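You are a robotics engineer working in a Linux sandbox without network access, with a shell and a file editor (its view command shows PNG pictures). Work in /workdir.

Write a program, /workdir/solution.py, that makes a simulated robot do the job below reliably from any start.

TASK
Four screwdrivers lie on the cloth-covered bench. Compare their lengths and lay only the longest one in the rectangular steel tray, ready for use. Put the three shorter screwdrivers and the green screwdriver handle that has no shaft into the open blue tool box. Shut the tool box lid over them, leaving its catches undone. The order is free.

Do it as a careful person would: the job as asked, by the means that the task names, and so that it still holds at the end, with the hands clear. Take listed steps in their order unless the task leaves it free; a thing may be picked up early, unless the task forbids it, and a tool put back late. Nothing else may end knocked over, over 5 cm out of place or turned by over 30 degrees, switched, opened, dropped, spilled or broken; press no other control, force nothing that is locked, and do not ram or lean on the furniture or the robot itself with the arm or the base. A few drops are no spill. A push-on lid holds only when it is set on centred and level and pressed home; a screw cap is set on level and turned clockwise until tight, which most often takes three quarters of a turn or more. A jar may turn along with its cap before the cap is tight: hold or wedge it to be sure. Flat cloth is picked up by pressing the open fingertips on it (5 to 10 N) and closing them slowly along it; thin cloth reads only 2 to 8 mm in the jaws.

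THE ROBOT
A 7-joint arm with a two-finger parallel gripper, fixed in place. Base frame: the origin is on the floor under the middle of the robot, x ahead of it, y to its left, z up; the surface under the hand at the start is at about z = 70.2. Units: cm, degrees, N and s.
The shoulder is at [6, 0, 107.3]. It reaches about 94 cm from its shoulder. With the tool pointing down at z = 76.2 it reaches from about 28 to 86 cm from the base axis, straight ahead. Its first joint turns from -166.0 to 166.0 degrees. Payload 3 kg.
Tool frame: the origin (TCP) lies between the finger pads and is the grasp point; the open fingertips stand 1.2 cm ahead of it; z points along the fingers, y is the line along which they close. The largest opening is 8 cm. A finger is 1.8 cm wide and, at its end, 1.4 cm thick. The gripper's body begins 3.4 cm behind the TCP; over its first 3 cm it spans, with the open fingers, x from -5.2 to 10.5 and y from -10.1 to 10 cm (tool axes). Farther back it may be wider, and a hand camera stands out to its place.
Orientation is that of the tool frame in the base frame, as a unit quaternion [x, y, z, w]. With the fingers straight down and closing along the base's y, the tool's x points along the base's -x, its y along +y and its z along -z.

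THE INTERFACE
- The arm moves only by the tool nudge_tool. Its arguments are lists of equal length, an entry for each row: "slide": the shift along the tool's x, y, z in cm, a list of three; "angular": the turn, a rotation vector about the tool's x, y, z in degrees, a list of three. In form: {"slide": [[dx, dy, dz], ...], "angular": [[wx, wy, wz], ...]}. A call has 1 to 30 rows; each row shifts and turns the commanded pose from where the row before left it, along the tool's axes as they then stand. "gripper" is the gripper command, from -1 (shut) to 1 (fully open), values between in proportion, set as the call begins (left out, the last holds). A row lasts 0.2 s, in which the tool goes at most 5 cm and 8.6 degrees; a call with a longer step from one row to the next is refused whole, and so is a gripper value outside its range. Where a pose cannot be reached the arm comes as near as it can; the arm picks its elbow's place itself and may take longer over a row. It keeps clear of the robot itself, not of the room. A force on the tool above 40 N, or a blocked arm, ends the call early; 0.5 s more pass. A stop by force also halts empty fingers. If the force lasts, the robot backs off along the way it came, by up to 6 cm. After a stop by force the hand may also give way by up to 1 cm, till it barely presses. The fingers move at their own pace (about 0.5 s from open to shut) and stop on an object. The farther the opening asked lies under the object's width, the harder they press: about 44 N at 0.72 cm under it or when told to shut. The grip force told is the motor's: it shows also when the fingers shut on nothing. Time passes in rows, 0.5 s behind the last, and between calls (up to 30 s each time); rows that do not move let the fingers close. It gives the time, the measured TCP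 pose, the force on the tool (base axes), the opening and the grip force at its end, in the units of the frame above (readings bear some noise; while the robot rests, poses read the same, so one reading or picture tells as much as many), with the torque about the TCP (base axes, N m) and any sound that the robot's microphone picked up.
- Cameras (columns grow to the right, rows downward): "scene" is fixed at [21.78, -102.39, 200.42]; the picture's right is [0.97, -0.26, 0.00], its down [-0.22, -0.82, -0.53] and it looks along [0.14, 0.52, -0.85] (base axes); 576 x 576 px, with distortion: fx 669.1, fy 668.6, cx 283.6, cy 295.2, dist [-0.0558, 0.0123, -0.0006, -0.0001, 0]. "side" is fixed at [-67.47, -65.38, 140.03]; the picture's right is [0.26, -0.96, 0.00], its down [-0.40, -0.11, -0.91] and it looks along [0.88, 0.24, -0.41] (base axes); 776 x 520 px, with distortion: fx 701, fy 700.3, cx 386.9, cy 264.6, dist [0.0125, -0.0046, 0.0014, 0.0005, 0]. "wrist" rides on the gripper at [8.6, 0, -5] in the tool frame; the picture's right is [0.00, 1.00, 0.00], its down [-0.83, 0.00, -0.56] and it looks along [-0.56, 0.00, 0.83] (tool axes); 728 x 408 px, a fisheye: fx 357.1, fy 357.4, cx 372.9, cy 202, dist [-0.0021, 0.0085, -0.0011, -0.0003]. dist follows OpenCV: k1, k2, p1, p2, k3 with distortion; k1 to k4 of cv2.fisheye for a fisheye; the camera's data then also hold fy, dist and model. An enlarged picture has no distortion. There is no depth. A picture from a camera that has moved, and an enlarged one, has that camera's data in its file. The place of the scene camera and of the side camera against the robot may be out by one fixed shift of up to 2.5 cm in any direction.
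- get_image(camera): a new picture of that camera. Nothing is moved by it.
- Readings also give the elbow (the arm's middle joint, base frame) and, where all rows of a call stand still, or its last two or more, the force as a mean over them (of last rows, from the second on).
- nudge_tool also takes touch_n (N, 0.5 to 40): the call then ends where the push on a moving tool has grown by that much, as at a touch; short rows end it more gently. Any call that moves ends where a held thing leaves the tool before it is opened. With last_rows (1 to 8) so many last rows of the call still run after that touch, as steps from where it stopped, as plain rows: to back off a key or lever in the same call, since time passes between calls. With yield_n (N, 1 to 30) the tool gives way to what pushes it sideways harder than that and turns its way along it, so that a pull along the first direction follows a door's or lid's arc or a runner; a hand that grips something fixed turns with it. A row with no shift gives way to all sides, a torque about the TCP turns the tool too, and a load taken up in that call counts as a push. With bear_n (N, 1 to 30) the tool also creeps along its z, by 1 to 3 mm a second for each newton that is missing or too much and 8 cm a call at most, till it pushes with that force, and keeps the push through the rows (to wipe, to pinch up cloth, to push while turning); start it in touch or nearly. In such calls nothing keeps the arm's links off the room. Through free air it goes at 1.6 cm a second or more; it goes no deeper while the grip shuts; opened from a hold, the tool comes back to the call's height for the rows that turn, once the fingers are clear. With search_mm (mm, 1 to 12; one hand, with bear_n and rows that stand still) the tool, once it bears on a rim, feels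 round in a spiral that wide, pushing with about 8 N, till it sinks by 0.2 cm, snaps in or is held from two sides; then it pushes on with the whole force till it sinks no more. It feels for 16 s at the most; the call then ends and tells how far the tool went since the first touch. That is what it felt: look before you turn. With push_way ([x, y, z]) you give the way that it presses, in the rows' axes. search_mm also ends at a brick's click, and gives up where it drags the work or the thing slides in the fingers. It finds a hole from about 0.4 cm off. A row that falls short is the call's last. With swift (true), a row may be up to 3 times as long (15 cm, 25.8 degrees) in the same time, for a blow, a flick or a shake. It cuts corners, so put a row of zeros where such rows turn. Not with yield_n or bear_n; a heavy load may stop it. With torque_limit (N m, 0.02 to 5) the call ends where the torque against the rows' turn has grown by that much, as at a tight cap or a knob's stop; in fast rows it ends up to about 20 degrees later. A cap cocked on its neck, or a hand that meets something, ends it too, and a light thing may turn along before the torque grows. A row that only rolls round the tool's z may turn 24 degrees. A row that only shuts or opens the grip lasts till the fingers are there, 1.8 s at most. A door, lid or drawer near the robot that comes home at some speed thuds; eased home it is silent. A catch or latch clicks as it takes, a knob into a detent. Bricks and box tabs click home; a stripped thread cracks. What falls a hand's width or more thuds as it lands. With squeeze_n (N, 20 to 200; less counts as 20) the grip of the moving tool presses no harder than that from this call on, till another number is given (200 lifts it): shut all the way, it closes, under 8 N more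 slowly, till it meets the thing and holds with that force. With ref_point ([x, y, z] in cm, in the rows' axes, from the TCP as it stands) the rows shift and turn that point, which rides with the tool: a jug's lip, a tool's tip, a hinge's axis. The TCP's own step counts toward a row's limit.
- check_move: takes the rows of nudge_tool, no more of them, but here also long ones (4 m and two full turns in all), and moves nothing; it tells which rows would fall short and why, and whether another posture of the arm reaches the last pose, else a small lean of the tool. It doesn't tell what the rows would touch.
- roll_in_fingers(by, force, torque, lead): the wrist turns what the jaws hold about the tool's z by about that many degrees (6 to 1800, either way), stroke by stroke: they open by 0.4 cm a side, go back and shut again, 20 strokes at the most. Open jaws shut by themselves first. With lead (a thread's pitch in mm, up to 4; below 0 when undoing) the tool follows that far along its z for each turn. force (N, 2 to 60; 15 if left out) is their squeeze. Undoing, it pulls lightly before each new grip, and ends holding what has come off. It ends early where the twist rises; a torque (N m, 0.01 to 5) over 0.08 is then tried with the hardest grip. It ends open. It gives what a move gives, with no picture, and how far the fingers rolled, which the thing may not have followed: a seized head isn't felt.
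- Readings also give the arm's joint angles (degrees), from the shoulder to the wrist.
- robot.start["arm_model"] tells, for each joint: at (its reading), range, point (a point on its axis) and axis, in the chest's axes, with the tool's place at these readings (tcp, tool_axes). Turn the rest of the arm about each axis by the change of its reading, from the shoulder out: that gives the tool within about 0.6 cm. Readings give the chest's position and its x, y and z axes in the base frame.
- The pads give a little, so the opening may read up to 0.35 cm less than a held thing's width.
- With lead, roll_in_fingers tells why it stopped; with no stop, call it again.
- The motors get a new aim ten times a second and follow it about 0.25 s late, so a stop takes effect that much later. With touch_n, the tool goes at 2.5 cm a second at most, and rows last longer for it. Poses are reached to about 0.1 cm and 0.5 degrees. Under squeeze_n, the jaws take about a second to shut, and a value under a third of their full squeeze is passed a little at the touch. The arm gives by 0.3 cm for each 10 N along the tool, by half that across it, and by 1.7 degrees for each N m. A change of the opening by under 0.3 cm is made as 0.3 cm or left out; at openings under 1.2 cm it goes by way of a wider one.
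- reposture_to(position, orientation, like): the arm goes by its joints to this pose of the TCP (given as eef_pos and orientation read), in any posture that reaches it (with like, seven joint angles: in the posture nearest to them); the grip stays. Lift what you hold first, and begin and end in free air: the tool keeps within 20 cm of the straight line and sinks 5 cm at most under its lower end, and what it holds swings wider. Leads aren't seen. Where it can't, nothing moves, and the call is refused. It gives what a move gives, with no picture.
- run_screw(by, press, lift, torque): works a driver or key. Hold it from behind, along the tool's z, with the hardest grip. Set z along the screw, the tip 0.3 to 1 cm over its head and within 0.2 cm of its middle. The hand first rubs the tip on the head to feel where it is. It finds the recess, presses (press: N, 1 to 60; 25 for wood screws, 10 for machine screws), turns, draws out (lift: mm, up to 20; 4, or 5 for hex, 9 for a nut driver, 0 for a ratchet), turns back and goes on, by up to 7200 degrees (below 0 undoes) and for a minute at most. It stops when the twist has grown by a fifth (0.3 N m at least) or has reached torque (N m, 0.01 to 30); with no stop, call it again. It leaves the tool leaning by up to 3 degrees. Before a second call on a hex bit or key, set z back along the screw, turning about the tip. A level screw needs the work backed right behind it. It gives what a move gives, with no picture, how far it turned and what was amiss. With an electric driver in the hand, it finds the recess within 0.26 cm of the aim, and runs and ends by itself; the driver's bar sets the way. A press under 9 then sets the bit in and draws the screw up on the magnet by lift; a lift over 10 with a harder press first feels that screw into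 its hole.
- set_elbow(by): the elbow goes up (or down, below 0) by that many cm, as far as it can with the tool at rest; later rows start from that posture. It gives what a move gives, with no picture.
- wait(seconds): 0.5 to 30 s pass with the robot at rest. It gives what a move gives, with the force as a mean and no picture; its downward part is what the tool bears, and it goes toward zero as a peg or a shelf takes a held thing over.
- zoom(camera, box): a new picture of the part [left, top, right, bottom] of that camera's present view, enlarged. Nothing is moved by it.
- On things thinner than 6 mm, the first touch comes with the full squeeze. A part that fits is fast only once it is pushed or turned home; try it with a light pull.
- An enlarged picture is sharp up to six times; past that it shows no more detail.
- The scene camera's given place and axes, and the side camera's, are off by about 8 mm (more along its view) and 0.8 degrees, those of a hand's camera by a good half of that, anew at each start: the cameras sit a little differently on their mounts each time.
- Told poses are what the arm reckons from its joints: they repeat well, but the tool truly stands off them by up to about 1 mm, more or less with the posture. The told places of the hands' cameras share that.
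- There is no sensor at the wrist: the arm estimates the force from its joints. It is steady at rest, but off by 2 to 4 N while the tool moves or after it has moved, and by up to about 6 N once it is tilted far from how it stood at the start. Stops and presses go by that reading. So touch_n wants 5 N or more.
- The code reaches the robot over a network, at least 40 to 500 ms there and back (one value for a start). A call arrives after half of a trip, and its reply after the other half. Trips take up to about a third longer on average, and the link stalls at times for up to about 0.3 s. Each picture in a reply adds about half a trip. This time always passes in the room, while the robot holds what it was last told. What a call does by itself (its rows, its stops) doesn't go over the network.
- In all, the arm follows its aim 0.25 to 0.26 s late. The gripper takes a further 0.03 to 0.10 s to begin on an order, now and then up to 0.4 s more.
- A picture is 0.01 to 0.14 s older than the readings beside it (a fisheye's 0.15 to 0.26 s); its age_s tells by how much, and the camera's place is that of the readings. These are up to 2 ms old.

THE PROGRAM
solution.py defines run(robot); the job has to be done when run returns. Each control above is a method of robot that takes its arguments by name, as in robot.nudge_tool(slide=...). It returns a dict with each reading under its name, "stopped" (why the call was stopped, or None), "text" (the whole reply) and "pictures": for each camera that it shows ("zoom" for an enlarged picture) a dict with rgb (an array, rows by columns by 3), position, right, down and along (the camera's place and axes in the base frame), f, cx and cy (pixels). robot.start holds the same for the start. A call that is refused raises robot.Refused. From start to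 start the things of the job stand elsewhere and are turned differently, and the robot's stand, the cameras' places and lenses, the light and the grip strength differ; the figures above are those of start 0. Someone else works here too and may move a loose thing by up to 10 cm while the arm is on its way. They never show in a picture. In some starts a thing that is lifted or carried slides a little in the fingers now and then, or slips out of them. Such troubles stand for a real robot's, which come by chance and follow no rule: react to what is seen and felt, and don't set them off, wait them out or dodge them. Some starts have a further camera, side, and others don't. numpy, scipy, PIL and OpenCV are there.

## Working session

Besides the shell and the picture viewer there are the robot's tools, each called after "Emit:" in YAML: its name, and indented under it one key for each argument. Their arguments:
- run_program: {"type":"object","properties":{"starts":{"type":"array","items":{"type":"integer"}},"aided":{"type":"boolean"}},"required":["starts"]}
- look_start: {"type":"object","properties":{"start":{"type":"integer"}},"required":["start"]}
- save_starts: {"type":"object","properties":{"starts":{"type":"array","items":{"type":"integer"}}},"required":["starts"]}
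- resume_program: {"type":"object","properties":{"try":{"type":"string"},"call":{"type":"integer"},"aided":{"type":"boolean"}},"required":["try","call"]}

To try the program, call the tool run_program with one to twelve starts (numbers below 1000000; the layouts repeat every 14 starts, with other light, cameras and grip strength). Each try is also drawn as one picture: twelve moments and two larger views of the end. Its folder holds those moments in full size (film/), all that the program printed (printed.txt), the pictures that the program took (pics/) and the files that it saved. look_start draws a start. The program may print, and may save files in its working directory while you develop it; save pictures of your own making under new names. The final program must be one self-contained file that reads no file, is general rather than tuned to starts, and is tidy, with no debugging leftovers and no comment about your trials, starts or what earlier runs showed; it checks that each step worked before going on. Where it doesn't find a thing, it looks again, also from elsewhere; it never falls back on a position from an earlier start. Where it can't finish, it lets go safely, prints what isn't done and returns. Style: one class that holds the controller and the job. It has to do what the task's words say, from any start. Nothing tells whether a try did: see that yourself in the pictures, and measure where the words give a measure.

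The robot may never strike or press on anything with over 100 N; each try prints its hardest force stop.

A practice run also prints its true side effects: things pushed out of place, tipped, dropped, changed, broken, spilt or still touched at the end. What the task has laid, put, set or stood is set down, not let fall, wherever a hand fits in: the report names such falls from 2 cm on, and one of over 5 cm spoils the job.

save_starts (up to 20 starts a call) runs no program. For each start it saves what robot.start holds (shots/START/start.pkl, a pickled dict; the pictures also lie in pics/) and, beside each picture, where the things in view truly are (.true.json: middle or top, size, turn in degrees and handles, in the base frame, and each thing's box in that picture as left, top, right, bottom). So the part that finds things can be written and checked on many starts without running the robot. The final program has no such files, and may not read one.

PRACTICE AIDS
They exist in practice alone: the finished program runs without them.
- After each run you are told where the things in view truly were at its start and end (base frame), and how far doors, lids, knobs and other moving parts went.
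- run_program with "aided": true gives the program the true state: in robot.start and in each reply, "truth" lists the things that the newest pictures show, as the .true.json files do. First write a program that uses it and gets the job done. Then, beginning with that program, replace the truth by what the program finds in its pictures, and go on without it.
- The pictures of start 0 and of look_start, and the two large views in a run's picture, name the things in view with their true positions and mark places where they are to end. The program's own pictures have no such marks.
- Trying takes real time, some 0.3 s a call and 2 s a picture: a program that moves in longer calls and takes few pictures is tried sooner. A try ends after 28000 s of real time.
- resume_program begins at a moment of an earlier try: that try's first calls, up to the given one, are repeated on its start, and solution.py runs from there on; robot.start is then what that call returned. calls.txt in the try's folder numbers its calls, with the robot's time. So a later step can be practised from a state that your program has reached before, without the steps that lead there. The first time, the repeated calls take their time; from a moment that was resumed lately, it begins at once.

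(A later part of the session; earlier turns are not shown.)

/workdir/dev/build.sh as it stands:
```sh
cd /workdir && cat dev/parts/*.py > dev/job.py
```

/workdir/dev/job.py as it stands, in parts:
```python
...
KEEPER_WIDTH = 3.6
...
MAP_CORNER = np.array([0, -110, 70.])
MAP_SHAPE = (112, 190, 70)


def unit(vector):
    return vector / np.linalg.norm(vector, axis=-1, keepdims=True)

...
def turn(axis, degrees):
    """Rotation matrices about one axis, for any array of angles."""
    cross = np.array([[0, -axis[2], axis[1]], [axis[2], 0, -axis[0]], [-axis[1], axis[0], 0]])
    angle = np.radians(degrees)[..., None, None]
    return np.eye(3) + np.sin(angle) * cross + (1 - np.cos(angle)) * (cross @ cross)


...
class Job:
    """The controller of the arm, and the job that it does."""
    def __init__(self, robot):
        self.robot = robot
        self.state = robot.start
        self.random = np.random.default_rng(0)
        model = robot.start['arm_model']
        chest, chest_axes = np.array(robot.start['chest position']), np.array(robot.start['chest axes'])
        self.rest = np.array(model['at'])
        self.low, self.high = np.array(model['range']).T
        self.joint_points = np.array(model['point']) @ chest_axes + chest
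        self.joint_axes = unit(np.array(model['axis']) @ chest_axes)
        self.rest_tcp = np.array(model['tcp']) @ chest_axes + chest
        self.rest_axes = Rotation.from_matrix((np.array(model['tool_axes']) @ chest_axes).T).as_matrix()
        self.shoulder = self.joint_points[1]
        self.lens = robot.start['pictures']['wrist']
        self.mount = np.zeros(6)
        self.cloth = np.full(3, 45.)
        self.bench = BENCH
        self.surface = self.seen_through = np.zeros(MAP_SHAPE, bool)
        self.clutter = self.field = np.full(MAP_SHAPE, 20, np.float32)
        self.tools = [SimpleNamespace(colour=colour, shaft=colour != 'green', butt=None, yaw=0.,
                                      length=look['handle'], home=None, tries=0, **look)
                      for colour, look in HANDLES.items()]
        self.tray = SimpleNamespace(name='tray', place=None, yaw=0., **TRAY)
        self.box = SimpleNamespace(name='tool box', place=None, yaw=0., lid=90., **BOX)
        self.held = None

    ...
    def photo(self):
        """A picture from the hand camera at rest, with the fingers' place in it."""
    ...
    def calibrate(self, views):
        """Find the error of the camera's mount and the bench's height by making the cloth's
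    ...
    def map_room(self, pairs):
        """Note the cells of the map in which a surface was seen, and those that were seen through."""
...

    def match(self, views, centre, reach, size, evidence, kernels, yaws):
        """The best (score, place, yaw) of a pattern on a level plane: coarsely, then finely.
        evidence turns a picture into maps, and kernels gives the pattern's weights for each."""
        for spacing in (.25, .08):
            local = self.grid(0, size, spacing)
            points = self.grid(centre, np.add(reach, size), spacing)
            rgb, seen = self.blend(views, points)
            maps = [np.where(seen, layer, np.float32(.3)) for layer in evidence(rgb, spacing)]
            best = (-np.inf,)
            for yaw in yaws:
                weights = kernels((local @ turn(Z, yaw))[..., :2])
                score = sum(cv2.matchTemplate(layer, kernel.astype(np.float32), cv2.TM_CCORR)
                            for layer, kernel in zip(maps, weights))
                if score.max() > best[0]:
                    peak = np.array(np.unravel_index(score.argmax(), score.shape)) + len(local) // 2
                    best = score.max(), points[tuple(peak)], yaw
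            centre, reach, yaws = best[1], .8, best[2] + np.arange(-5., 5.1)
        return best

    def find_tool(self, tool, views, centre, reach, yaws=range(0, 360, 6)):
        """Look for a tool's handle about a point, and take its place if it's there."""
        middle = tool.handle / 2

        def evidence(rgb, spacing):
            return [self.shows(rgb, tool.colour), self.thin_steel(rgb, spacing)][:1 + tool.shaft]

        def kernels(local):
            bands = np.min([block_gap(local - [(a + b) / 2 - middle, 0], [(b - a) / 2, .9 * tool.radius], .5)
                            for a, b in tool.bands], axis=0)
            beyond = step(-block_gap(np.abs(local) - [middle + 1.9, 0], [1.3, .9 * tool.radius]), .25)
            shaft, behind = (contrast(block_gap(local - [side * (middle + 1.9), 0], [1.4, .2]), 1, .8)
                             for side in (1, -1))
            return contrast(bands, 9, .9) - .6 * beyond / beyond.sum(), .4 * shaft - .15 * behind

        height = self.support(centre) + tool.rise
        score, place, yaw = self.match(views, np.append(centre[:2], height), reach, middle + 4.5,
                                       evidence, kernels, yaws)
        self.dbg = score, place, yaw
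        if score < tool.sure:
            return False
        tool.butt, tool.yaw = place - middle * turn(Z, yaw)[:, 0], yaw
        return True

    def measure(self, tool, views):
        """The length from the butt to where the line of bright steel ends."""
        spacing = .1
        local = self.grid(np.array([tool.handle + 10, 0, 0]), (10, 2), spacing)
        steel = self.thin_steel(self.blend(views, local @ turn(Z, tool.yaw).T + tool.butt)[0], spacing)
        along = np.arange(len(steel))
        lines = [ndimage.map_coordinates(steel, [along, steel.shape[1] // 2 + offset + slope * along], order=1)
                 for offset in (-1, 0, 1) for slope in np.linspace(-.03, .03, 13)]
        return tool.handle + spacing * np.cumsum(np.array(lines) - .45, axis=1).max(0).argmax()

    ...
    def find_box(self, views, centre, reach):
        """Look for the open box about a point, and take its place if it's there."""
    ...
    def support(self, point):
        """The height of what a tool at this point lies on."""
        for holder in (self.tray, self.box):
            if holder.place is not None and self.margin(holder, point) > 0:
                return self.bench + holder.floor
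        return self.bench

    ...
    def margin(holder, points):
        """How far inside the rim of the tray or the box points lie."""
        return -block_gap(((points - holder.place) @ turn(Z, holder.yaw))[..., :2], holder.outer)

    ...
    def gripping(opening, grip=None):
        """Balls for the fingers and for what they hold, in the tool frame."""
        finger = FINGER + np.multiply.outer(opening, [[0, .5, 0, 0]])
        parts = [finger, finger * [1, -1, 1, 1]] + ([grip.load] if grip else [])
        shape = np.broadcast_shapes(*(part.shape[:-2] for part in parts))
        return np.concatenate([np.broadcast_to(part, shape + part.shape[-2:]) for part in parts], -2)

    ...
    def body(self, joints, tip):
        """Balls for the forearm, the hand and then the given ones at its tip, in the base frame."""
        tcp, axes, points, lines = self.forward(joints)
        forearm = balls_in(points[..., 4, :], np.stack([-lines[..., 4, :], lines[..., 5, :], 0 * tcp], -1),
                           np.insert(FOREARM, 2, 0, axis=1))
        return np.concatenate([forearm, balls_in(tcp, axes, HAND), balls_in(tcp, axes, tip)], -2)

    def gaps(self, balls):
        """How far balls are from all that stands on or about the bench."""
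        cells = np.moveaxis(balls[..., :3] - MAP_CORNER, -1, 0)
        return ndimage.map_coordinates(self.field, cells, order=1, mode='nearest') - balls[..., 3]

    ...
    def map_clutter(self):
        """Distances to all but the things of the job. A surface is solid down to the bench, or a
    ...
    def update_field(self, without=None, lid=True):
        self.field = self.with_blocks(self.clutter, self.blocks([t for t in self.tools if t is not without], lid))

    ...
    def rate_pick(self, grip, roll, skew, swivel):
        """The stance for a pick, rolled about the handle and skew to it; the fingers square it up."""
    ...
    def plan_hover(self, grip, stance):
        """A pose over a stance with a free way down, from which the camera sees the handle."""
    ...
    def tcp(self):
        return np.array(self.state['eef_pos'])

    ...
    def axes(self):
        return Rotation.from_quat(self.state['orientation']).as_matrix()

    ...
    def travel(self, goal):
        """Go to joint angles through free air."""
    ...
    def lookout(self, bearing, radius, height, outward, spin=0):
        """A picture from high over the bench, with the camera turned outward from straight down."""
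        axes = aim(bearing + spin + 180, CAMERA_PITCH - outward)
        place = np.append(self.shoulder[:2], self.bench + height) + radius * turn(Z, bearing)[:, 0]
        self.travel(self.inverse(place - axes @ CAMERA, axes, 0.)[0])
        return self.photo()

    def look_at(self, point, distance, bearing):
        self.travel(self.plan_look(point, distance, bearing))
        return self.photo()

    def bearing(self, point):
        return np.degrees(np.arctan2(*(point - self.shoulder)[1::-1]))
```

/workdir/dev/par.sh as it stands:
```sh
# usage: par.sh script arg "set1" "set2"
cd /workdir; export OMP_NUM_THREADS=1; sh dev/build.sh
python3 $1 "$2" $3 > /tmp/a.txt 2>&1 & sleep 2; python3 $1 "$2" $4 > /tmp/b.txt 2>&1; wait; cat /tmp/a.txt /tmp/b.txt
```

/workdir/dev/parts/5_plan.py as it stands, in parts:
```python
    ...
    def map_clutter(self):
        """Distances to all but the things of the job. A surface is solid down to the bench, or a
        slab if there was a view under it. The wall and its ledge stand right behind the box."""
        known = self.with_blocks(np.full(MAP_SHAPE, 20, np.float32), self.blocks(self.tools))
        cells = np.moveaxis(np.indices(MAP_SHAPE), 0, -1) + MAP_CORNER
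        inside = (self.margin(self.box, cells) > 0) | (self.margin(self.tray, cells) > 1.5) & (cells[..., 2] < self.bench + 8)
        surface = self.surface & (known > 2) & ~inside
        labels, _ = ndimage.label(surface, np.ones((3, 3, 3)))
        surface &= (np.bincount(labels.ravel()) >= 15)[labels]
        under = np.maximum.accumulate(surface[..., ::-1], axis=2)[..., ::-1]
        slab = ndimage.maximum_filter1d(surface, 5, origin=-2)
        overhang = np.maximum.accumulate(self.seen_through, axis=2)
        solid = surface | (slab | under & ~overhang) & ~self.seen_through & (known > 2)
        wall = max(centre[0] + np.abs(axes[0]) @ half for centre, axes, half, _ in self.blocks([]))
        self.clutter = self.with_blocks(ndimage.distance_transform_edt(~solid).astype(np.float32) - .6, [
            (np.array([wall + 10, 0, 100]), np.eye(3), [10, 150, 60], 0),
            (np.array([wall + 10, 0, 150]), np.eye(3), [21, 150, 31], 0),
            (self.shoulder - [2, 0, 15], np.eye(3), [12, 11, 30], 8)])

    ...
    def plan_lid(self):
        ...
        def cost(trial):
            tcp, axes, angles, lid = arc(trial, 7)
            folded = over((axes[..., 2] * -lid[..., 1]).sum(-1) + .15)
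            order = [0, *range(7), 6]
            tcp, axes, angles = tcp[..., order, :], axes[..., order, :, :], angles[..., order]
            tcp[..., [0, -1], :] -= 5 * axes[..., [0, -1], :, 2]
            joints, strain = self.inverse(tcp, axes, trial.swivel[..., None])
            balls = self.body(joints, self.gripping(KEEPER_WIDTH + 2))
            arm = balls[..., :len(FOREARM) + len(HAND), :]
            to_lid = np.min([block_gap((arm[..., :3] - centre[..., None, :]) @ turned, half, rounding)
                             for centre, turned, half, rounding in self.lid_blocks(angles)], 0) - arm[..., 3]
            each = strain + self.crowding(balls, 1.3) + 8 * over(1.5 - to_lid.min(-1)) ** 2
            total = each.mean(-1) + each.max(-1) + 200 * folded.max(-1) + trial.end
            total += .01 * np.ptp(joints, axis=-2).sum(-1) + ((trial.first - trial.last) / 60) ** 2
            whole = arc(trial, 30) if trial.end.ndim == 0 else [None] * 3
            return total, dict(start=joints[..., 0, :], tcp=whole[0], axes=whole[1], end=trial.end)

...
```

```bash
cd /workdir && python3 - <<'E'
p='dev/parts/5_plan.py'; s=open(p).read()
s=s.replace("tcp[..., [0, -1], :] -= 5 * axes[..., [0, -1], :, 2]","tcp[..., [0, -1], :] -= 5 * axes[..., 2][..., [0, -1], :]")
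s=s.replace("overhang = np.maximum.accumulate(self.seen_through, axis=2)","overhang = np.maximum.accumulate(self.seen_through, axis=2) | (cells[..., 2] < self.bench + 4)")
open(p,'w').write(s)
E
sh dev/par.sh dev/t_plan.py "blue way lid" "43 51 54" "48 49 52"
```

```text
== 43 1 1.0 [83.9, -4.1, 70.2] 269.8
blue [4.4, 6.2, 7.2, 2.9] g 0.1 1 | pick 0.1 [3.1, -0.1, -0.4] [95.2, 6.4] 13.5 11 | put 2.7 [7.2, -3.1] [-167.1, 7.3, 8.0] 0.1 [13.8, 57.1] 0.3 39 t 9.8
      hover 0.0 [0.0, 0.0, 9.0]
      way pick [0.0, 0.0] [13.0, 9.0] 0.8 12.2 t 0.2
      hover 0.1 [-0.1, -0.0, 9.0]
      way put [0.0, 20.0] [4.0, 9.0] 7.4 3.4 t 0.2
look [6.6, 50.9, 1.2, 60.0, -34.3, 82.1, -44.9] [80.4, -1.2, 95.7] 5.2 0.3
      way look [0.0, 0.0] [0.0, 0.0] 0.5 4.7 t 0.2
lid [23.0, 10.4, 2.4, 2.4] 0.0 [95.0, -14.2, 99.0] [73.8, -14.1, 81.6] [179.8, -40.0, 0.0] [179.8, -22.3, 0.0] [179.8, -11.7, 0.0] [-9.2, 47.6, -0.5, 68.1, 14.7, 25.5, -20.3] 6.0
      way lid [0.0, 0.0] [0.0, 0.0] 0.7 1.6 t 0.2
== 51 9 1.0 [80.1, 9.3, 70.2] 94.3
blue [18.0, 23.8, 20.3, 16.3] g 0.7 1 | pick 0.1 [3.3, -0.1, 3.7] [66.6, -5.2] 3.0 46 | put 15.5 [-6.7, 0.4] [151.6, 18.6, 4.1] 1.9 [-11.4, 39.8] 1.3 32 t 10.3
      hover 0.4 [-2.1, 2.4, 8.1]
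      way pick [0.0, 0.0] [4.0, 9.0] 1.8 3.1 t 0.2
      hover 0.3 [-2.2, 0.2, 9.2]
      way put [13.0, 9.0] [0.0, 0.0] 37.5 0.7 t 0.2
look [24.2, 46.1, -8.4, 70.5, -34.9, 71.3, -72.2] [79.5, 12.8, 95.9] 3.5 0.3
      way look [0.0, 0.0] [0.0, 0.0] 24.7 1.2 t 0.2
lid [37.0, 29.5, 33.2, 27.3] 25.9 [64.1, 18.1, 98.3] [86.5, 19.8, 89.8] [-175.7, -5.8, 0.0] [-175.7, -12.8, 0.0] [-175.7, -17.3, 0.0] [19.2, 8.8, -1.5, 114.6, -1.4, 51.0, 14.3] 5.7
      way lid [8.0, 9.0] [0.0, 0.0] 0.7 3.5 t 0.1
== 54 12 0.8 [83.9, -0.1, 70.2] 269.8
blue [17.8, 4.6, 20.4, 8.5] g 1.1 1 | pick 2.0 [5.4, -6.2, 26.8] [-41.6, 25.1] 14.2 32 | put 1.5 [7.1, -0.5] [-22.3, 25.0, -6.8] 0.0 [9.4, 71.6] 0.6 45 t 10.1
      hover 0.4 [0.0, -0.0, 9.0]
      way pick [0.0, 0.0] [8.0, 9.0] 1.0 13.6 t 0.2
      hover 0.3 [-1.2, -2.1, 9.5]
      way put [4.0, 20.0] [4.0, 20.0] 8.4 3.2 t 0.2
look [10.2, 41.1, -0.0, 78.9, -42.3, 66.3, -52.4] [79.6, 2.7, 95.6] 4.9 0.3
      way look [13.0, 0.0] [0.0, 0.0] 1.1 3.1 t 0.2
lid [25.1, 13.1, 3.0, 3.0] 0.0 [95.1, -10.2, 99.0] [73.8, -10.1, 81.6] [-0.2, 42.2, 0.0] [-0.2, 27.0, 0.0] [-0.2, 16.7, 0.0] [-6.3, 45.6, -0.3, 73.0, 13.2, 19.8, -197.0] 6.4
      way lid [0.0, 0.0] [0.0, 9.0] 4.2 2.6 t 0.2
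== 48 6 0.9 [83.8, 5.2, 70.2] 269.9
blue [26.1, 29.5, 24.3, 22.7] g 1.5 1 | pick 16.1 [7.0, 35.0, 13.4] [141.5, -19.8] 1.1 26 | put 5.1 [6.6, -2.0] [171.7, -10.9, 3.3] 0.8 [6.0, 78.9] 0.4 40 t 10.4
      hover 2.7 [-7.7, -1.7, 7.2]
      way pick [0.0, 0.0] [8.0, 9.0] 1.3 3.2 t 0.2
      hover 0.0 [0.0, 0.0, 8.9]
      way put [0.0, 9.0] [4.0, 20.0] 6.0 3.2 t 0.3
look [-8.4, 39.3, 2.4, 82.6, 43.0, 62.8, 52.1] [79.2, 1.9, 95.5] 6.1 0.3
      way look [0.0, 0.0] [0.0, 0.0] 0.4 5.0 t 0.2
lid [23.3, 10.8, 2.9, 2.6] 0.0 [94.9, -4.9, 99.0] [73.7, -4.8, 81.6] [-0.1, 42.6, 0.0] [-0.1, 27.2, 0.0] [-0.1, 15.2, 0.0] [-3.2, 43.9, 0.2, 76.5, 6.4, 17.1, -188.4] 6.1
      way lid [4.0, 0.0] [0.0, 9.0] 4.2 2.6 t 0.2
== 49 7 1.0 [81.1, 18.9, 70.2] 270.1
blue [2.6, 2.0, 4.9, 2.1] g 0.3 1 | pick 0.2 [4.6, -0.1, 3.2] [153.3, 16.3] 1.7 38 | put 1.5 [7.1, -0.7] [-27.4, 16.9, -2.2] 0.1 [-3.9, 76.6] 0.8 43 t 10.3
      hover 0.0 [0.0, 0.0, 9.0]
      way pick [0.0, 0.0] [0.0, 0.0] 1.0 4.1 t 0.2
      hover 0.0 [-0.0, -0.0, 9.0]
      way put [0.0, 20.0] [4.0, 20.0] 6.3 3.7 t 0.2
look [13.2, 28.8, -2.8, 121.4, -17.9, -20.4, -170.6] [73.6, 17.3, 94.9] 5.5 0.2
      way look [4.0, 0.0] [0.0, 0.0] 0.6 4.4 t 0.2
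lid [969.0, 144.3, 1.4, 1.4] 0.0 [96.0, 8.9, 98.1] [71.0, 8.9, 81.6] [0.1, 45.4, 0.0] [0.1, 28.4, 0.0] [0.1, 16.1, 0.0] [6.0, 47.5, -0.9, 73.2, -13.4, 14.5, -162.8] 6.0
      way lid [0.0, 0.0] [0.0, 0.0] 0.7 3.7 t 0.1
== 52 10 0.8 [84.0, -7.9, 70.2] 270.2
blue [3.9, 6.9, 8.6, 4.2] g 0.3 0 | pick 0.1 [0.1, -0.7, -6.4] [-14.7, 17.5] 21.4 11 | put 3.5 [7.9, 0.8] [-24.8, 17.5, -2.8] 0.0 [18.4, 66.1] 0.6 43 t 10.3
      hover 0.0 [0.0, -0.0, 9.0]
      way pick [0.0, 0.0] [0.0, 0.0] 0.8 20.5 t 0.2
      hover 0.4 [-1.4, -1.3, 10.2]
      way put [0.0, 9.0] [4.0, 9.0] 7.4 3.1 t 0.2
look [4.4, 41.2, 0.5, 79.4, -45.1, 64.5, -55.4] [80.1, -4.3, 95.6] 5.3 0.3
      way look [8.0, 0.0] [0.0, 0.0] 0.9 3.1 t 0.2
lid [25.7, 14.3, 2.0, 1.6] 0.0 [95.1, -17.8, 99.0] [74.0, -17.9, 81.6] [0.2, 38.2, 0.0] [0.2, 19.7, 0.0] [0.2, 9.9, 0.0] [-16.8, 50.9, 7.3, 61.5, 6.1, 30.8, -198.5] 5.9
      way lid [8.0, 0.0] [34.0, 0.0] 3.2 2.6 t 0.2
```

```bash
cd /workdir && python3 - <<'E'
p='dev/parts/4_find.py'; s=open(p).read()
a=s.index("        self.dbg = score, place, yaw\n        if score < tool.sure:"); b=s.index("    def measure(")
s=s[:a]+'''        self.dbg = score, place, yaw
        tool.seen = score >= tool.sure
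        if tool.seen:
            tool.yaw = yaw if tool.shaft else tool.yaw + (yaw - tool.yaw + 90) % 180 - 90
            tool.butt = place - middle * turn(Z, tool.yaw)[:, 0]
            tool.butt[2] = self.support(place) + tool.rise
        return place

'''+s[b:]
s=s.replace('''    def find_tool(self, tool, views, centre, reach, yaws=range(0, 360, 6)):
        """Look for a tool's handle about a point, and take its place if it's there."""''','''    def find_tool(self, tool, views, centre, reach):
        """Look for a tool's handle about a point, and take its place if it's there. Returns the
        likeliest spot either way."""''')
s=s.replace("                                       evidence, kernels, yaws)","                                       evidence, kernels, range(0, 360, 6))")
open(p,'w').write(s)
p='dev/parts/2_init.py'; s=open(p).read()
s=s.replace("home=None, tries=0, **look)","home=None, slot=0, seen=False, **look)")
open(p,'w').write(s)
p='dev/parts/1_head.py'; s=open(p).read()
s=s.replace("MAP_SHAPE = (112, 190, 70)\n","MAP_SHAPE = (112, 190, 70)\nSWEEPS = (range(-72, 27, 14), range(-86, 83, 14))\nSLOTS = (6.6, 2.2, -2.2, -6.6)\nCOST_LIMIT = 120\n")
open(p,'w').write(s)
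E
cat > dev/parts/7_job.py <<'E'
    # ---- Looking about ----

    def sweep(self, bearings):
        """A near and a far row of pictures round the robot, and the middle and reach of what they show."""
        near = [self.lookout(bearing, 40, 48, 10) for bearing in bearings]
        far = [self.lookout(bearing, 47, 52, 36) for bearing in reversed(bearings)][::-1]
        sides = 90 * np.sin(np.radians([bearings[0] - 15, bearings[-1] + 5]))
        return near, far, np.array([54, sides.mean(), self.bench]), (42, np.ptp(sides) / 2)

    def survey(self):
        """Calibrate, map the room and find all things of the job."""
        self.set_fingers(0)
        spun = [self.lookout(-40, 34, 42, 10, 45), self.lookout(-40, 40, 38, 0, -50)]
        for bearings in SWEEPS:
            near, far, centre, reach = self.sweep(bearings)
            self.calibrate(spun + near[1::2] + far[2::3])
            self.map_room([*zip(near, near[1:]), *zip(far, far[1:])])
            if self.find_box(near + far, centre + 10 * X, np.add(reach, 12)) and self.find_tray(near + far, centre, reach):
                break
        else:
            raise RuntimeError('the tool box or the tray is not to be seen')
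        spots = [self.find_tool(tool, near + far, centre, reach) for tool in self.tools]
        for tool in self.tools:
            if tool.seen and tool.shaft:
                tool.length = self.measure(tool, near + far)
        self.map_clutter()
        for tool, spot in zip(self.tools, spots):
            if not tool.seen or tool.shaft and tool.length < 1.4 * tool.handle:
                self.seek(tool, spot)

    def inspect(self, tool, spot):
        """Look for a tool about a spot, from three sides."""
        self.update_field()
        views = [self.look_at(spot, 34, self.bearing(spot) + side) for side in (180, 60, -60)]
        found = self.find_tool(tool, views, spot, 16)
        if tool.seen and tool.shaft and self.support(found) == self.bench:
            tool.length = max(tool.length, self.measure(tool, views))
        return tool.seen

    def seek(self, tool, spot):
        """Find a tool again: about a spot, in the box and the tray, then all over the bench."""
        if any(self.inspect(tool, place) for place in (spot, self.box.place, self.tray.place)):
            return
        for bearings in SWEEPS:
            near, far, centre, reach = self.sweep(bearings)
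            if self.inspect(tool, self.find_tool(tool, near + far, centre, reach)):
                return
        raise LookupError(f'the {tool.colour} tool is not to be seen')

    def check_box(self):
        """Take the box's place and its lid's angle anew."""
        box = self.box
        self.update_field()
        views = [self.lookout(self.bearing(box.place) + side, 47, 50, 36) for side in (-16, 0, 16)]
        pose = self.fit_box(views, box.place + 14 * Z,
                            [(*box.place[:2], box.yaw, angle) for angle in (box.lid, 0, 50, 100)])
        if pose is None:
            raise RuntimeError('the tool box is not to be seen')
        box.place, box.yaw, box.lid = np.append(pose[:2], self.bench), *pose[2:]

    @staticmethod
    def middle(tool):
        return tool.butt + tool.handle / 2 * turn(Z, tool.yaw)[:, 0]

    def at_home(self, tool):
        """Whether a tool was last seen lying wholly inside the tray or box that it belongs in."""
        ends = tool.butt + np.outer([0, tool.length], turn(Z, tool.yaw)[:, 0])
        return tool.seen and self.margin(tool.home, ends).min() > (.6 if tool.home is self.tray else -.2)

    # ---- The job ----

    def plan(self, tool):
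        self.update_field(without=tool)
        plan = self.plan_transfer(tool, tool.slot, self.held)
        if plan.cost > COST_LIMIT:
            raise RuntimeError('the hand has no room')
        return plan

    def pick(self, tool):
        """Go over a tool, make sure of its place, and lift it. Returns the plan for it."""
        for _ in range(4):
            plan = self.plan(tool)
            hover = self.plan_hover(plan.grip, plan.pick)
            self.set_fingers(plan.pick.opening)
            self.travel(hover.joints)
            middle, yaw = self.middle(tool), tool.yaw
            self.find_tool(tool, [self.photo()], middle, 12)
            if not tool.seen:
                raise RuntimeError('it is not where it was')
            if np.linalg.norm(self.middle(tool) - middle) < 1.2 and abs((tool.yaw - yaw + 180) % 360 - 180) < 14:
                break
        else:
            raise RuntimeError('its place is unsure')
        pick = self.rate_pick(plan.grip, *plan.pick.choice)
        tool.seen = False
        reached = self.glide([pick.near, pick.tcp], pick.axes, 9) < .4
        if reached and 2 * tool.rise - .6 < self.set_fingers(0) < 2 * tool.radius + .35:
            self.held = plan.grip
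        else:
            self.set_fingers(pick.opening)
        self.glide([pick.near, hover.tcp], pick.axes, 20)
        if not self.held:
            raise RuntimeError('the fingers missed it')
        return plan

    def put(self, plan):
        """Set the held tool down as planned, and look how it lies."""
        tool, put = plan.grip.tool, plan.put
        hover = self.plan_hover(plan.grip, put)
        self.travel(hover.joints)
        if self.glide([put.near, put.tcp], put.axes, 9) < 1.5:
            self.held = None
            self.set_fingers(put.opening)
        self.glide([put.near, hover.tcp], put.axes, 20)
        if self.held:
            raise RuntimeError('it met something on the way down')
        tool.butt, tool.yaw = put.butt, np.degrees(np.arctan2(*put.tool_axes[1::-1, 0]))
        self.find_tool(tool, [self.photo()], self.middle(tool), 5)

    def stow(self, tool):
        """Bring a tool to where it belongs, starting over after any mishap."""
        for _ in range(6):
            try:
                if not self.held and not tool.seen:
                    self.seek(tool, self.middle(tool))
                if self.at_home(tool):
                    return
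                self.put(self.plan(tool) if self.held else self.pick(tool))
            except RuntimeError as trouble:
                print(f'The {tool.colour} tool: {trouble}.')
        if self.held:
            raise RuntimeError(f'the {tool.colour} tool could not be set down')

    def check_stowed(self):
        """Look into the tray and the box, and return the tools that aren't lying there."""
        self.update_field()
        for holder in (self.tray, self.box):
            views = [self.look_at(holder.place, 34, self.bearing(holder.place) + side) for side in (90, -90)]
            if holder is self.tray:
                self.find_tray(views, holder.place, 12)
            for tool in self.tools:
                if tool.home is holder:
                    self.find_tool(tool, views, holder.place, 18)
        return [tool for tool in self.tools if not self.at_home(tool)]

    def shut_lid(self):
        """Pinch a keeper, lead the lid down and let go, till the lid is seen to be shut."""
        for _ in range(4):
            try:
                self.check_box()
                if self.box.lid < 4:
                    return True
                self.update_field(lid=False)
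                plan = self.plan_lid()
                if plan.cost > COST_LIMIT:
                    raise RuntimeError('the hand has no room')
                self.update_field()
                self.set_fingers(KEEPER_WIDTH + 2)
                self.travel(plan.start)
                reached = self.glide(plan.tcp[:1], plan.axes[:1], 9) < .4
                if reached and abs(self.set_fingers(0, 20) - KEEPER_WIDTH) < .5:
                    self.glide(plan.tcp[1:], plan.axes[1:], 15)
                    self.box.lid = 0.
                self.set_fingers(KEEPER_WIDTH + 2)
                self.glide([self.tcp - 6 * self.axes[:, 2]], self.axes, 20)
            except RuntimeError as trouble:
                print(f'The lid: {trouble}.')
        return False

    def work(self):
        self.survey()
        longest = max((tool for tool in self.tools if tool.shaft), key=lambda tool: tool.length)
        rest = sorted((tool for tool in self.tools if tool is not longest), key=lambda tool: tool.radius)
        longest.home = self.tray
        for tool, slot in zip(rest, SLOTS):
            tool.home, tool.slot = self.box, slot * np.sign(turn(Z, self.box.yaw)[1, 0])
        left = [longest, *rest]
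        for _ in range(3):
            for tool in left:
                self.stow(tool)
            left = self.check_stowed()
            if not left:
                break
        else:
            raise RuntimeError('a tool does not lie where it belongs')
        if not self.shut_lid():
            raise RuntimeError('the lid would not shut')

    def run(self):
        try:
            self.work()
        except (RuntimeError, LookupError) as trouble:
            print(f'Not done: {trouble}.')


def run(robot):
    Job(robot).run()
E
cat > dev/trace.py <<'E'


import time as _time
_NAMES={'yellow':'large screwdriver','brown':'thin screwdriver','red':'short screwdriver','green':'screwdriver handle','blue':'stubby screwdriver'}
def _r(x): return np.round(np.float64(x),2).tolist() if isinstance(x,(float,np.floating,np.ndarray)) else x
def _f(*a): print(*[_r(x) for x in a])
def _ang(R): return np.array([np.degrees(np.arctan2(R[1,0],R[0,0])),np.degrees(np.arcsin(R[2,0])),np.degrees(np.arctan2(-R[2,1],-R[2,2]))]).round()
class _Spy:
    def __init__(s,r): s._r=r; s.start=r.start; s.Refused=r.Refused; s.n=0; s.T={}
    def __getattr__(s,k):
        def g(**kw):
            s.n+=1; o=getattr(s._r,k)(**kw)
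            for t in o.get('truth') or []:
                old=s.T.get(t['name']); s.T[t['name']]=t
                if old and 'centre' in t and np.linalg.norm(np.subtract(old['centre'],t['centre']))>.25: _f('      T',s.n,t['name'],old['centre'],'->',t['centre'],t.get('yaw',t.get('now')),t.get('tilt',''))
            if o.get('stopped'): _f('   STOP',s.n,k,o['stopped'],o['eef_pos'],o['force'],o['gripper_width'])
            for line in o.get('text','').split('\n'):
                if 'sound' in line.lower() or 'heard' in line.lower(): _f('   SOUND',s.n,line)
            return o
        return g
class _Dev(Job):
    def find_tool(s,tool,views,c,reach):
        o=super().find_tool(tool,views,c,reach); t=s.robot.T.get(_NAMES[tool.colour]); e=''
        if t:
            R=turn(Z,float(t['yaw'])); e=(((o-t['centre'])@R+[t['size'][0]/2-tool.handle/2,0,0]).round(1).tolist(),round((s.dbg[2]-t['yaw']+180)%360-180))
        _f('  find',s.robot.n,tool.colour,len(views),s.dbg[0],o[:2],s.dbg[2],e); return o
    def measure(s,tool,views):
        o=super().measure(tool,views); _f('  length',tool.colour,o); return o
    def find_tray(s,*a):
        o=super().find_tray(*a); _f('  tray',s.robot.n,*s.dbg); return o
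    def fit_box(s,*a):
        o=super().fit_box(*a); _f('  box',s.robot.n,o,s.dbg[1] if o is not None else '',[(float(d[0]),float(d[2])) for d in s.dbg[0][:1]] if o is not None else ''); return o
    def plan_transfer(s,tool,*a):
        p=super().plan_transfer(tool,*a); gq=s.gaps(s.body(p.put.joints,s.gripping(p.put.opening,p.grip)))
        _f('  plan',s.robot.n,tool.colour,s.dbg,'pick',*((np.array(p.pick.choice).round(),_ang(p.pick.axes)) if hasattr(p,'pick') else ()),'put',p.put.tcp.round(1),_ang(p.put.axes),'fall',p.put.fall,'gap',gq.min(),int(gq.argmin())); return p
    def plan_lid(s):
        p=super().plan_lid(); _f('  lidplan',s.robot.n,s.dbg,p.end,p.tcp[0],_ang(p.axes[0]),_ang(p.axes[-1])); return p
    def plan_way(s,g):
        o=super().plan_way(g)
        if s.dbg[3]<1.5: _f('  tight way',s.robot.n,*s.dbg)
        return o
    def glide(s,*a):
        o=super().glide(*a)
        if o>.25: _f('  glide short',s.robot.n,o,s.state['force'])
        return o
    def set_fingers(s,w,*a):
        o=super().set_fingers(w,*a)
        if w==0: _f('  shut',s.robot.n,o,s.state['grip_force'],s.state['force'])
        return o
def run(robot):
    t=_time.time(); j=_Dev(_Spy(robot)); j.run(); _f('end',j.robot.n,j.state['t'],_time.time()-t,j.mount,j.bench)
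E
cat > dev/mk.sh <<'E'
cd /workdir && sh dev/build.sh && cat dev/job.py dev/trace.py > solution.py && python3 -c "import ast;ast.parse(open('solution.py').read())"
E
sh dev/mk.sh; wc -l dev/job.py
```

```text
1069 dev/job.py
```

Emit:
run_program:
  starts: [28]
  aided: true

```text
start 28: the program ran to its end; ended at 634 s after 319 calls; force stops 0; side effects: none; picture: runs/009_start28/film.png
truly, at the start (base frame, cm): large screwdriver middle [29.1, -29.8, 71.5], turned -89.0 degrees; tool tray top [61.0, -30.1, 70.6], turned -88.0 degrees; thin screwdriver middle [43.9, -55.8, 70.9], turned 155.0 degrees; toolbox top [84.0, 1.4, 70.6], turned -90.0 degrees; short screwdriver middle [39.6, -18.2, 71.1], turned 43.0 degrees; stubby screwdriver middle [39.9, -70.4, 71.8], turned 115.0 degrees; screwdriver handle middle [29.9, -61.0, 71.3], turned -30.0 degrees; tool box lid middle [97.7, 1.4, 88.8], turned to 92.6 degrees (shut 0.0, open 105.0)
truly, at the end (base frame, cm): large screwdriver middle [60.5, -31.5, 71.9], turned 67.0 degrees; tool tray top [61.0, -30.1, 70.6], turned -88.0 degrees; thin screwdriver middle [83.8, 7.8, 71.3], turned 19.0 degrees; toolbox top [84.0, 1.4, 70.6], turned -90.0 degrees; short screwdriver middle [39.6, -18.2, 71.1], turned 43.0 degrees; stubby screwdriver middle [39.9, -70.4, 71.8], turned 115.0 degrees; screwdriver handle middle [29.9, -61.0, 71.3], turned -30.0 degrees; tool box lid middle [97.7, 1.4, 88.8], turned to 92.6 degrees (shut 0.0, open 105.0); studded bracket middle [81.6, -89.0, 95.6], turned -87.0 degrees; striped rag middle [82.1, -68.1, 95.3], its own corners [[78.7, -49.8, 94.2], [74.9, -80.8, 94.3], [92.6, -79.7, 94.3], [93.4, -60.6, 94.2]], 63% lying open; studded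 bracket middle [86.8, -86.0, 95.6], turned -71.0 degrees; screw packet middle [87.2, -92.0, 94.7]; screwdriver shaft middle [90.5, -87.9, 97.4], turned -107.0 degrees; leaflet middle [88.6, -95.9, 94.2], its own corners [[92.8, -89.6, 94.2], [81.1, -97.2, 94.2], [84.4, -102.2, 94.2], [96.1, -94.6, 94.2]], 100% lying open
truly, parts that move: tool box lid turns from 0 (shut) to 105 (open) degrees: 92.6 at the start, 92.6 to 92.6 on the way, 92.6 at the end; spray bottle trigger turns from 0 (shut) to 20 (open) degrees: -0 at the start, -0 to -0 on the way, -0 at the end; tool box right catch turns from 0 (shut) to 80 (open) degrees: 80 at the start, 80 to 80 on the way, 80 at the end; tool box left catch turns from 0 (shut) to 80 (open) degrees: 80 at the start, 80 to 80 on the way, 80 at the end; kitchen scale tare button slides from 0 (shut) to 2 (open) mm: -0 at the start, -0 to -0 on the way, -0 at the end
.5, 58.3, 89.8] -> [68.7, 56.9, 89.8] 139.0 0
      T 280 nut [68.7, 56.9, 89.8] -> [65.2, 61.3, 89.8] -121.0 0
      T 280 nut [65.2, 61.3, 89.8] -> [71.5, 58.3, 89.8] 7.0 0
      T 281 nut [71.5, 58.3, 89.8] -> [68.7, 56.9, 89.8] 139.0 0
      T 281 nut [68.7, 56.9, 89.8] -> [65.2, 61.3, 89.8] -121.0 0
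      T 281 nut [65.2, 61.3, 89.8] -> [71.5, 58.3, 89.8] 7.0 0
      T 282 nut [71.5, 58.3, 89.8] -> [68.7, 56.9, 89.8] 139.0 0
  find 308 brown 26 0.54 [51.16, -81.39] 1.0 ([-56.5, -73.7, -0.4], -18)
      T 310 studded bracket [81.6, -89.0, 95.6] -> [86.8, -86.0, 95.6] -71.0 0
      T 311 studded bracket [86.8, -86.0, 95.6] -> [81.6, -89.0, 95.6] -87.0 0
      T 311 studded bracket [81.6, -89.0, 95.6] -> [86.8, -86.0, 95.6] -71.0 0
      T 312 studded bracket [86.8, -86.0, 95.6] -> [81.6, -89.0, 95.6] -87.0 0
      T 312 studded bracket [81.6, -89.0, 95.6] -> [86.8, -86.0, 95.6] -71.0 0
      T 313 studded bracket [86.8, -86.0, 95.6] -> [81.6, -89.0, 95.6] -87.0 0
      T 313 studded bracket [81.6, -89.0, 95.6] -> [86.8, -86.0, 95.6] -71.0 0
      T 313 studded bracket [86.8, -86.0, 95.6] -> [92.1, -84.2, 95.6] 99.0 0
      T 314 studded bracket [92.1, -84.2, 95.6] -> [81.6, -89.0, 95.6] -87.0 0
      T 314 studded bracket [81.6, -89.0, 95.6] -> [86.8, -86.0, 95.6] -71.0 0
      T 314 studded bracket [86.8, -86.0, 95.6] -> [92.1, -84.2, 95.6] 99.0 0
      T 315 studded bracket [92.1, -84.2, 95.6] -> [81.6, -89.0, 95.6] -87.0 0
      T 315 studded bracket [81.6, -89.0, 95.6] -> [86.8, -86.0, 95.6] -71.0 0
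      T 315 studded bracket [86.8, -86.0, 95.6] -> [92.1, -84.2, 95.6] 99.0 0
      T 316 studded bracket [92.1, -84.2, 95.6] -> [81.6, -89.0, 95.6] -87.0 0
      T 316 studded bracket [81.6, -89.0, 95.6] -> [86.8, -86.0, 95.6] -71.0 0
      T 316 studded bracket [86.8, -86.0, 95.6] -> [92.1, -84.2, 95.6] 99.0 0
      T 317 studded bracket [92.1, -84.2, 95.6] -> [81.6, -89.0, 95.6] -87.0 0
      T 317 studded bracket [81.6, -89.0, 95.6] -> [86.8, -86.0, 95.6] -71.0 0
      T 318 studded bracket [86.8, -86.0, 95.6] -> [81.6, -89.0, 95.6] -87.0 0
      T 318 studded bracket [81.6, -89.0, 95.6] -> [86.8, -86.0, 95.6] -71.0 0
      T 319 studded bracket [86.8, -86.0, 95.6] -> [81.6, -89.0, 95.6] -87.0 0
      T 319 studded bracket [81.6, -89.0, 95.6] -> [86.8, -86.0, 95.6] -71.0 0
  find 319 brown 3 0.49 [51.24, -82.06] 1.0 ([-56.6, -74.4, -0.4], -18)
Not done: the brown tool is not to be seen.
end 319 633.6 787.06 [0.08, 0.12, -0.09, -0.3, 0.2, -0.29] 70.2
```

```bash
cd /workdir && ls && cat dev/build.sh dev/mk.sh && wc -l dev/parts/*.py && cat dev/parts/1_head.py dev/parts/2_init.py
```

```text
dev
pics
runs
shots
solution.py
start0
cd /workdir && cat dev/parts/*.py > dev/job.py
cd /workdir && sh dev/build.sh && cat dev/job.py dev/trace.py > solution.py && python3 -c "import ast;ast.parse(open('solution.py').read())"
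  111 dev/parts/1_head.py
   29 dev/parts/2_init.py
  178 dev/parts/3_see.py
  147 dev/parts/4_find.py
  331 dev/parts/5_plan.py
   76 dev/parts/6_move.py
  197 dev/parts/7_job.py
 1069 total
"""Lay the longest screwdriver in the steel tray, put the rest in the tool box and shut its lid.

The hand camera surveys the bench. Its pictures give the tools, the tray, the box and a depth map
of all else that stands about. Each grip, set-down and way between them is planned against that
map, and looked at before and after. Units are cm and degrees, in the robot's base frame.
"""
from types import SimpleNamespace

import cv2
import numpy as np
from scipy import ndimage
from scipy.optimize import least_squares
from scipy.spatial.transform import Rotation

X, Y, Z = np.eye(3)
BENCH = 70.2
CAMERA = np.array([8.6, 0, -5])
CAMERA_PITCH = 34

# A colour is a range of log(red/green), of log(blue/green) and of log(red/the cloth's red).
COLOURS = {
    'red': ((.42, 9), (-9, .15), (.3, 9)),
    'yellow': ((-.22, .3), (-9, -.65), (.3, 9)),
    'brown': ((.05, .38), (-.36, 0), (.15, 1.5)),
    'green': ((-9, -.15), (-9, -.25), (-9, .6)),
    'blue': ((-9, 0), (.22, 9), (-9, 9)),
}
# Handles by colour, measured from the butt: length, radius, height of the axis when lying, the
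# stretches that show the colour, the stretch to grip, and the least score that counts as found.
HANDLES = {
    'yellow': dict(handle=11, radius=1.45, rise=1.25, bands=[(0, 11)], grip=(4, 5.8), sure=.6),
    'brown': dict(handle=7.2, radius=.8, rise=.7, bands=[(0, 7.2)], grip=(2.2, 4), sure=.78),
    'red': dict(handle=6.7, radius=1.05, rise=.9, bands=[(0, 6.7)], grip=(2, 3.4), sure=.72),
    'green': dict(handle=9.2, radius=1.25, rise=1.05, bands=[(0, 9.2)], grip=(4, 5.2), sure=.42),
    'blue': dict(handle=5.3, radius=1.8, rise=1.65, bands=[(0, 1.3), (4.1, 5.3)], grip=(2.3, 3), sure=.48),
}
# Half sizes of the floor and of the rim, and the heights of both over the bench.
TRAY = dict(inner=np.array([12.6, 7.1]), outer=np.array([13.7, 8.1]), floor=.4, rim=2.8)
BOX = dict(inner=np.array([17.3, 8.2]), outer=np.array([17.9, 8.85]), floor=.4, rim=9.4)
HINGE = np.array([0, 9.1, 9.4])
# The lid's frame has x along the hinge, y toward the hinge and z out of the lid's top.
LID_LAYERS = ((.05, 0), (3.3, .55), (5.2, 1.05))
LID_HALF = np.array([17.9, 8.9])
KEEPER = np.array([10, -19, 1.35])
KEEPER_WIDTH = 3.6

# Balls (x, y, z, radius) that cover the hand in the tool frame, and one finger from its pad on.
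HAND = np.array([(0, y, z, 2.2) for y in np.linspace(-8, 8, 7) for z in (-5.5, -9.2)] + [
    (0, -9.1, -4.4, 1.2), (0, 9.1, -4.4, 1.2), (-3.9, 0, -6, 1.7), (-3.9, 0, -7.6, 1.7),
    (9.4, 0, -7, 2.1), (6.5, 0, -8.5, 1.1), (4, 0, -9.7, 1.2), (0, 6.5, -13.7, 2.6),
    (0, 0, -14, 4.6), (0, 0, -19, 4.6), (0, 0, -24.5, 4.6)])
FINGER = np.array([(-.35, .7, .55, .7), (.35, .7, .55, .7), (0, .95, -.9, 1), (0, 1.45, -2.5, 1.3)])
# Balls (back from the wrist, along the sixth joint's axis, radius) that cover the forearm.
FOREARM = np.array([(32, 0, 5.8), (27, 0, 5.8), (22.5, .5, 5.5), (19, 3.5, 4.2), (16, .5, 4.5),
                    (15, 6.5, 3), (11, 1, 4.2), (11.5, 8, 2.9), (8, 9, 2.9), (6, 1, 4.4),
                    (4.5, 9.5, 3.2), (0, 9, 4.7), (0, 4, 4.7), (0, -1.5, 4.7)])
MAP_CORNER = np.array([0, -110, 70.])
MAP_SHAPE = (112, 190, 70)
SWEEPS = (range(-72, 27, 14), range(-86, 83, 14))
SLOTS = (6.6, 2.2, -2.2, -6.6)
COST_LIMIT = 120


def unit(vector):
    return vector / np.linalg.norm(vector, axis=-1, keepdims=True)


def step(value, width):
    """Rises from 0 to 1 over that width as the value passes zero."""
    return np.clip(value / width + .5, 0, 1)


def over(value, limit=0):
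    return np.maximum(value - limit, 0)


def turn(axis, degrees):
    """Rotation matrices about one axis, for any array of angles."""
    cross = np.array([[0, -axis[2], axis[1]], [axis[2], 0, -axis[0]], [-axis[1], axis[0], 0]])
    angle = np.radians(degrees)[..., None, None]
    return np.eye(3) + np.sin(angle) * cross + (1 - np.cos(angle)) * (cross @ cross)


def apply(matrix, vector):
    return (matrix @ vector[..., None])[..., 0]


def aim(yaw, pitch):
    """Tool axes with the camera toward yaw and the fingers swung by pitch from down toward it."""
    return turn(Z, yaw) @ turn(-Y, pitch) * [1, -1, -1]


def block_gap(points, half, rounding=0):
    """Signed distance from points to a rounded block or rectangle about the origin."""
    out = np.abs(points) - (np.asarray(half) - rounding)
    return np.sqrt((over(out) ** 2).sum(-1)) + np.minimum(out.max(-1), 0) - rounding


def balls_in(origin, axes, balls):
    """Balls given in a frame, taken into the frame that holds it."""
    centres = balls[..., :3] @ axes.swapaxes(-1, -2) + origin[..., None, :]
    return np.concatenate([centres, np.broadcast_to(balls[..., 3:], (*centres.shape[:-1], 1))], -1)


def contrast(gap, depth, margin):
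    """Kernel that weighs a band inside an outline against a band outside it."""
    inside = step(-gap, .25) * step(gap + depth, .25)
    outside = step(gap, .25) * step(margin - gap, .25)
    return inside / inside.sum() - outside / outside.sum()


class Job:
    """The controller of the arm, and the job that it does."""

    def __init__(self, robot):
        self.robot = robot
        self.state = robot.start
        self.random = np.random.default_rng(0)
        model = robot.start['arm_model']
        chest, chest_axes = np.array(robot.start['chest position']), np.array(robot.start['chest axes'])
        self.rest = np.array(model['at'])
        self.low, self.high = np.array(model['range']).T
        self.joint_points = np.array(model['point']) @ chest_axes + chest
        self.joint_axes = unit(np.array(model['axis']) @ chest_axes)
        self.rest_tcp = np.array(model['tcp']) @ chest_axes + chest
        self.rest_axes = Rotation.from_matrix((np.array(model['tool_axes']) @ chest_axes).T).as_matrix()
        self.shoulder = self.joint_points[1]
        self.lens = robot.start['pictures']['wrist']
        self.mount = np.zeros(6)
        self.cloth = np.full(3, 45.)
        self.bench = BENCH
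        self.surface = self.seen_through = np.zeros(MAP_SHAPE, bool)
        self.clutter = self.field = np.full(MAP_SHAPE, 20, np.float32)
        self.tools = [SimpleNamespace(colour=colour, shaft=colour != 'green', butt=None, yaw=0.,
                                      length=look['handle'], home=None, slot=0, seen=False, **look)
                      for colour, look in HANDLES.items()]
        self.tray = SimpleNamespace(name='tray', place=None, yaw=0., **TRAY)
        self.box = SimpleNamespace(name='tool box', place=None, yaw=0., lid=90., **BOX)
        self.held = None
```

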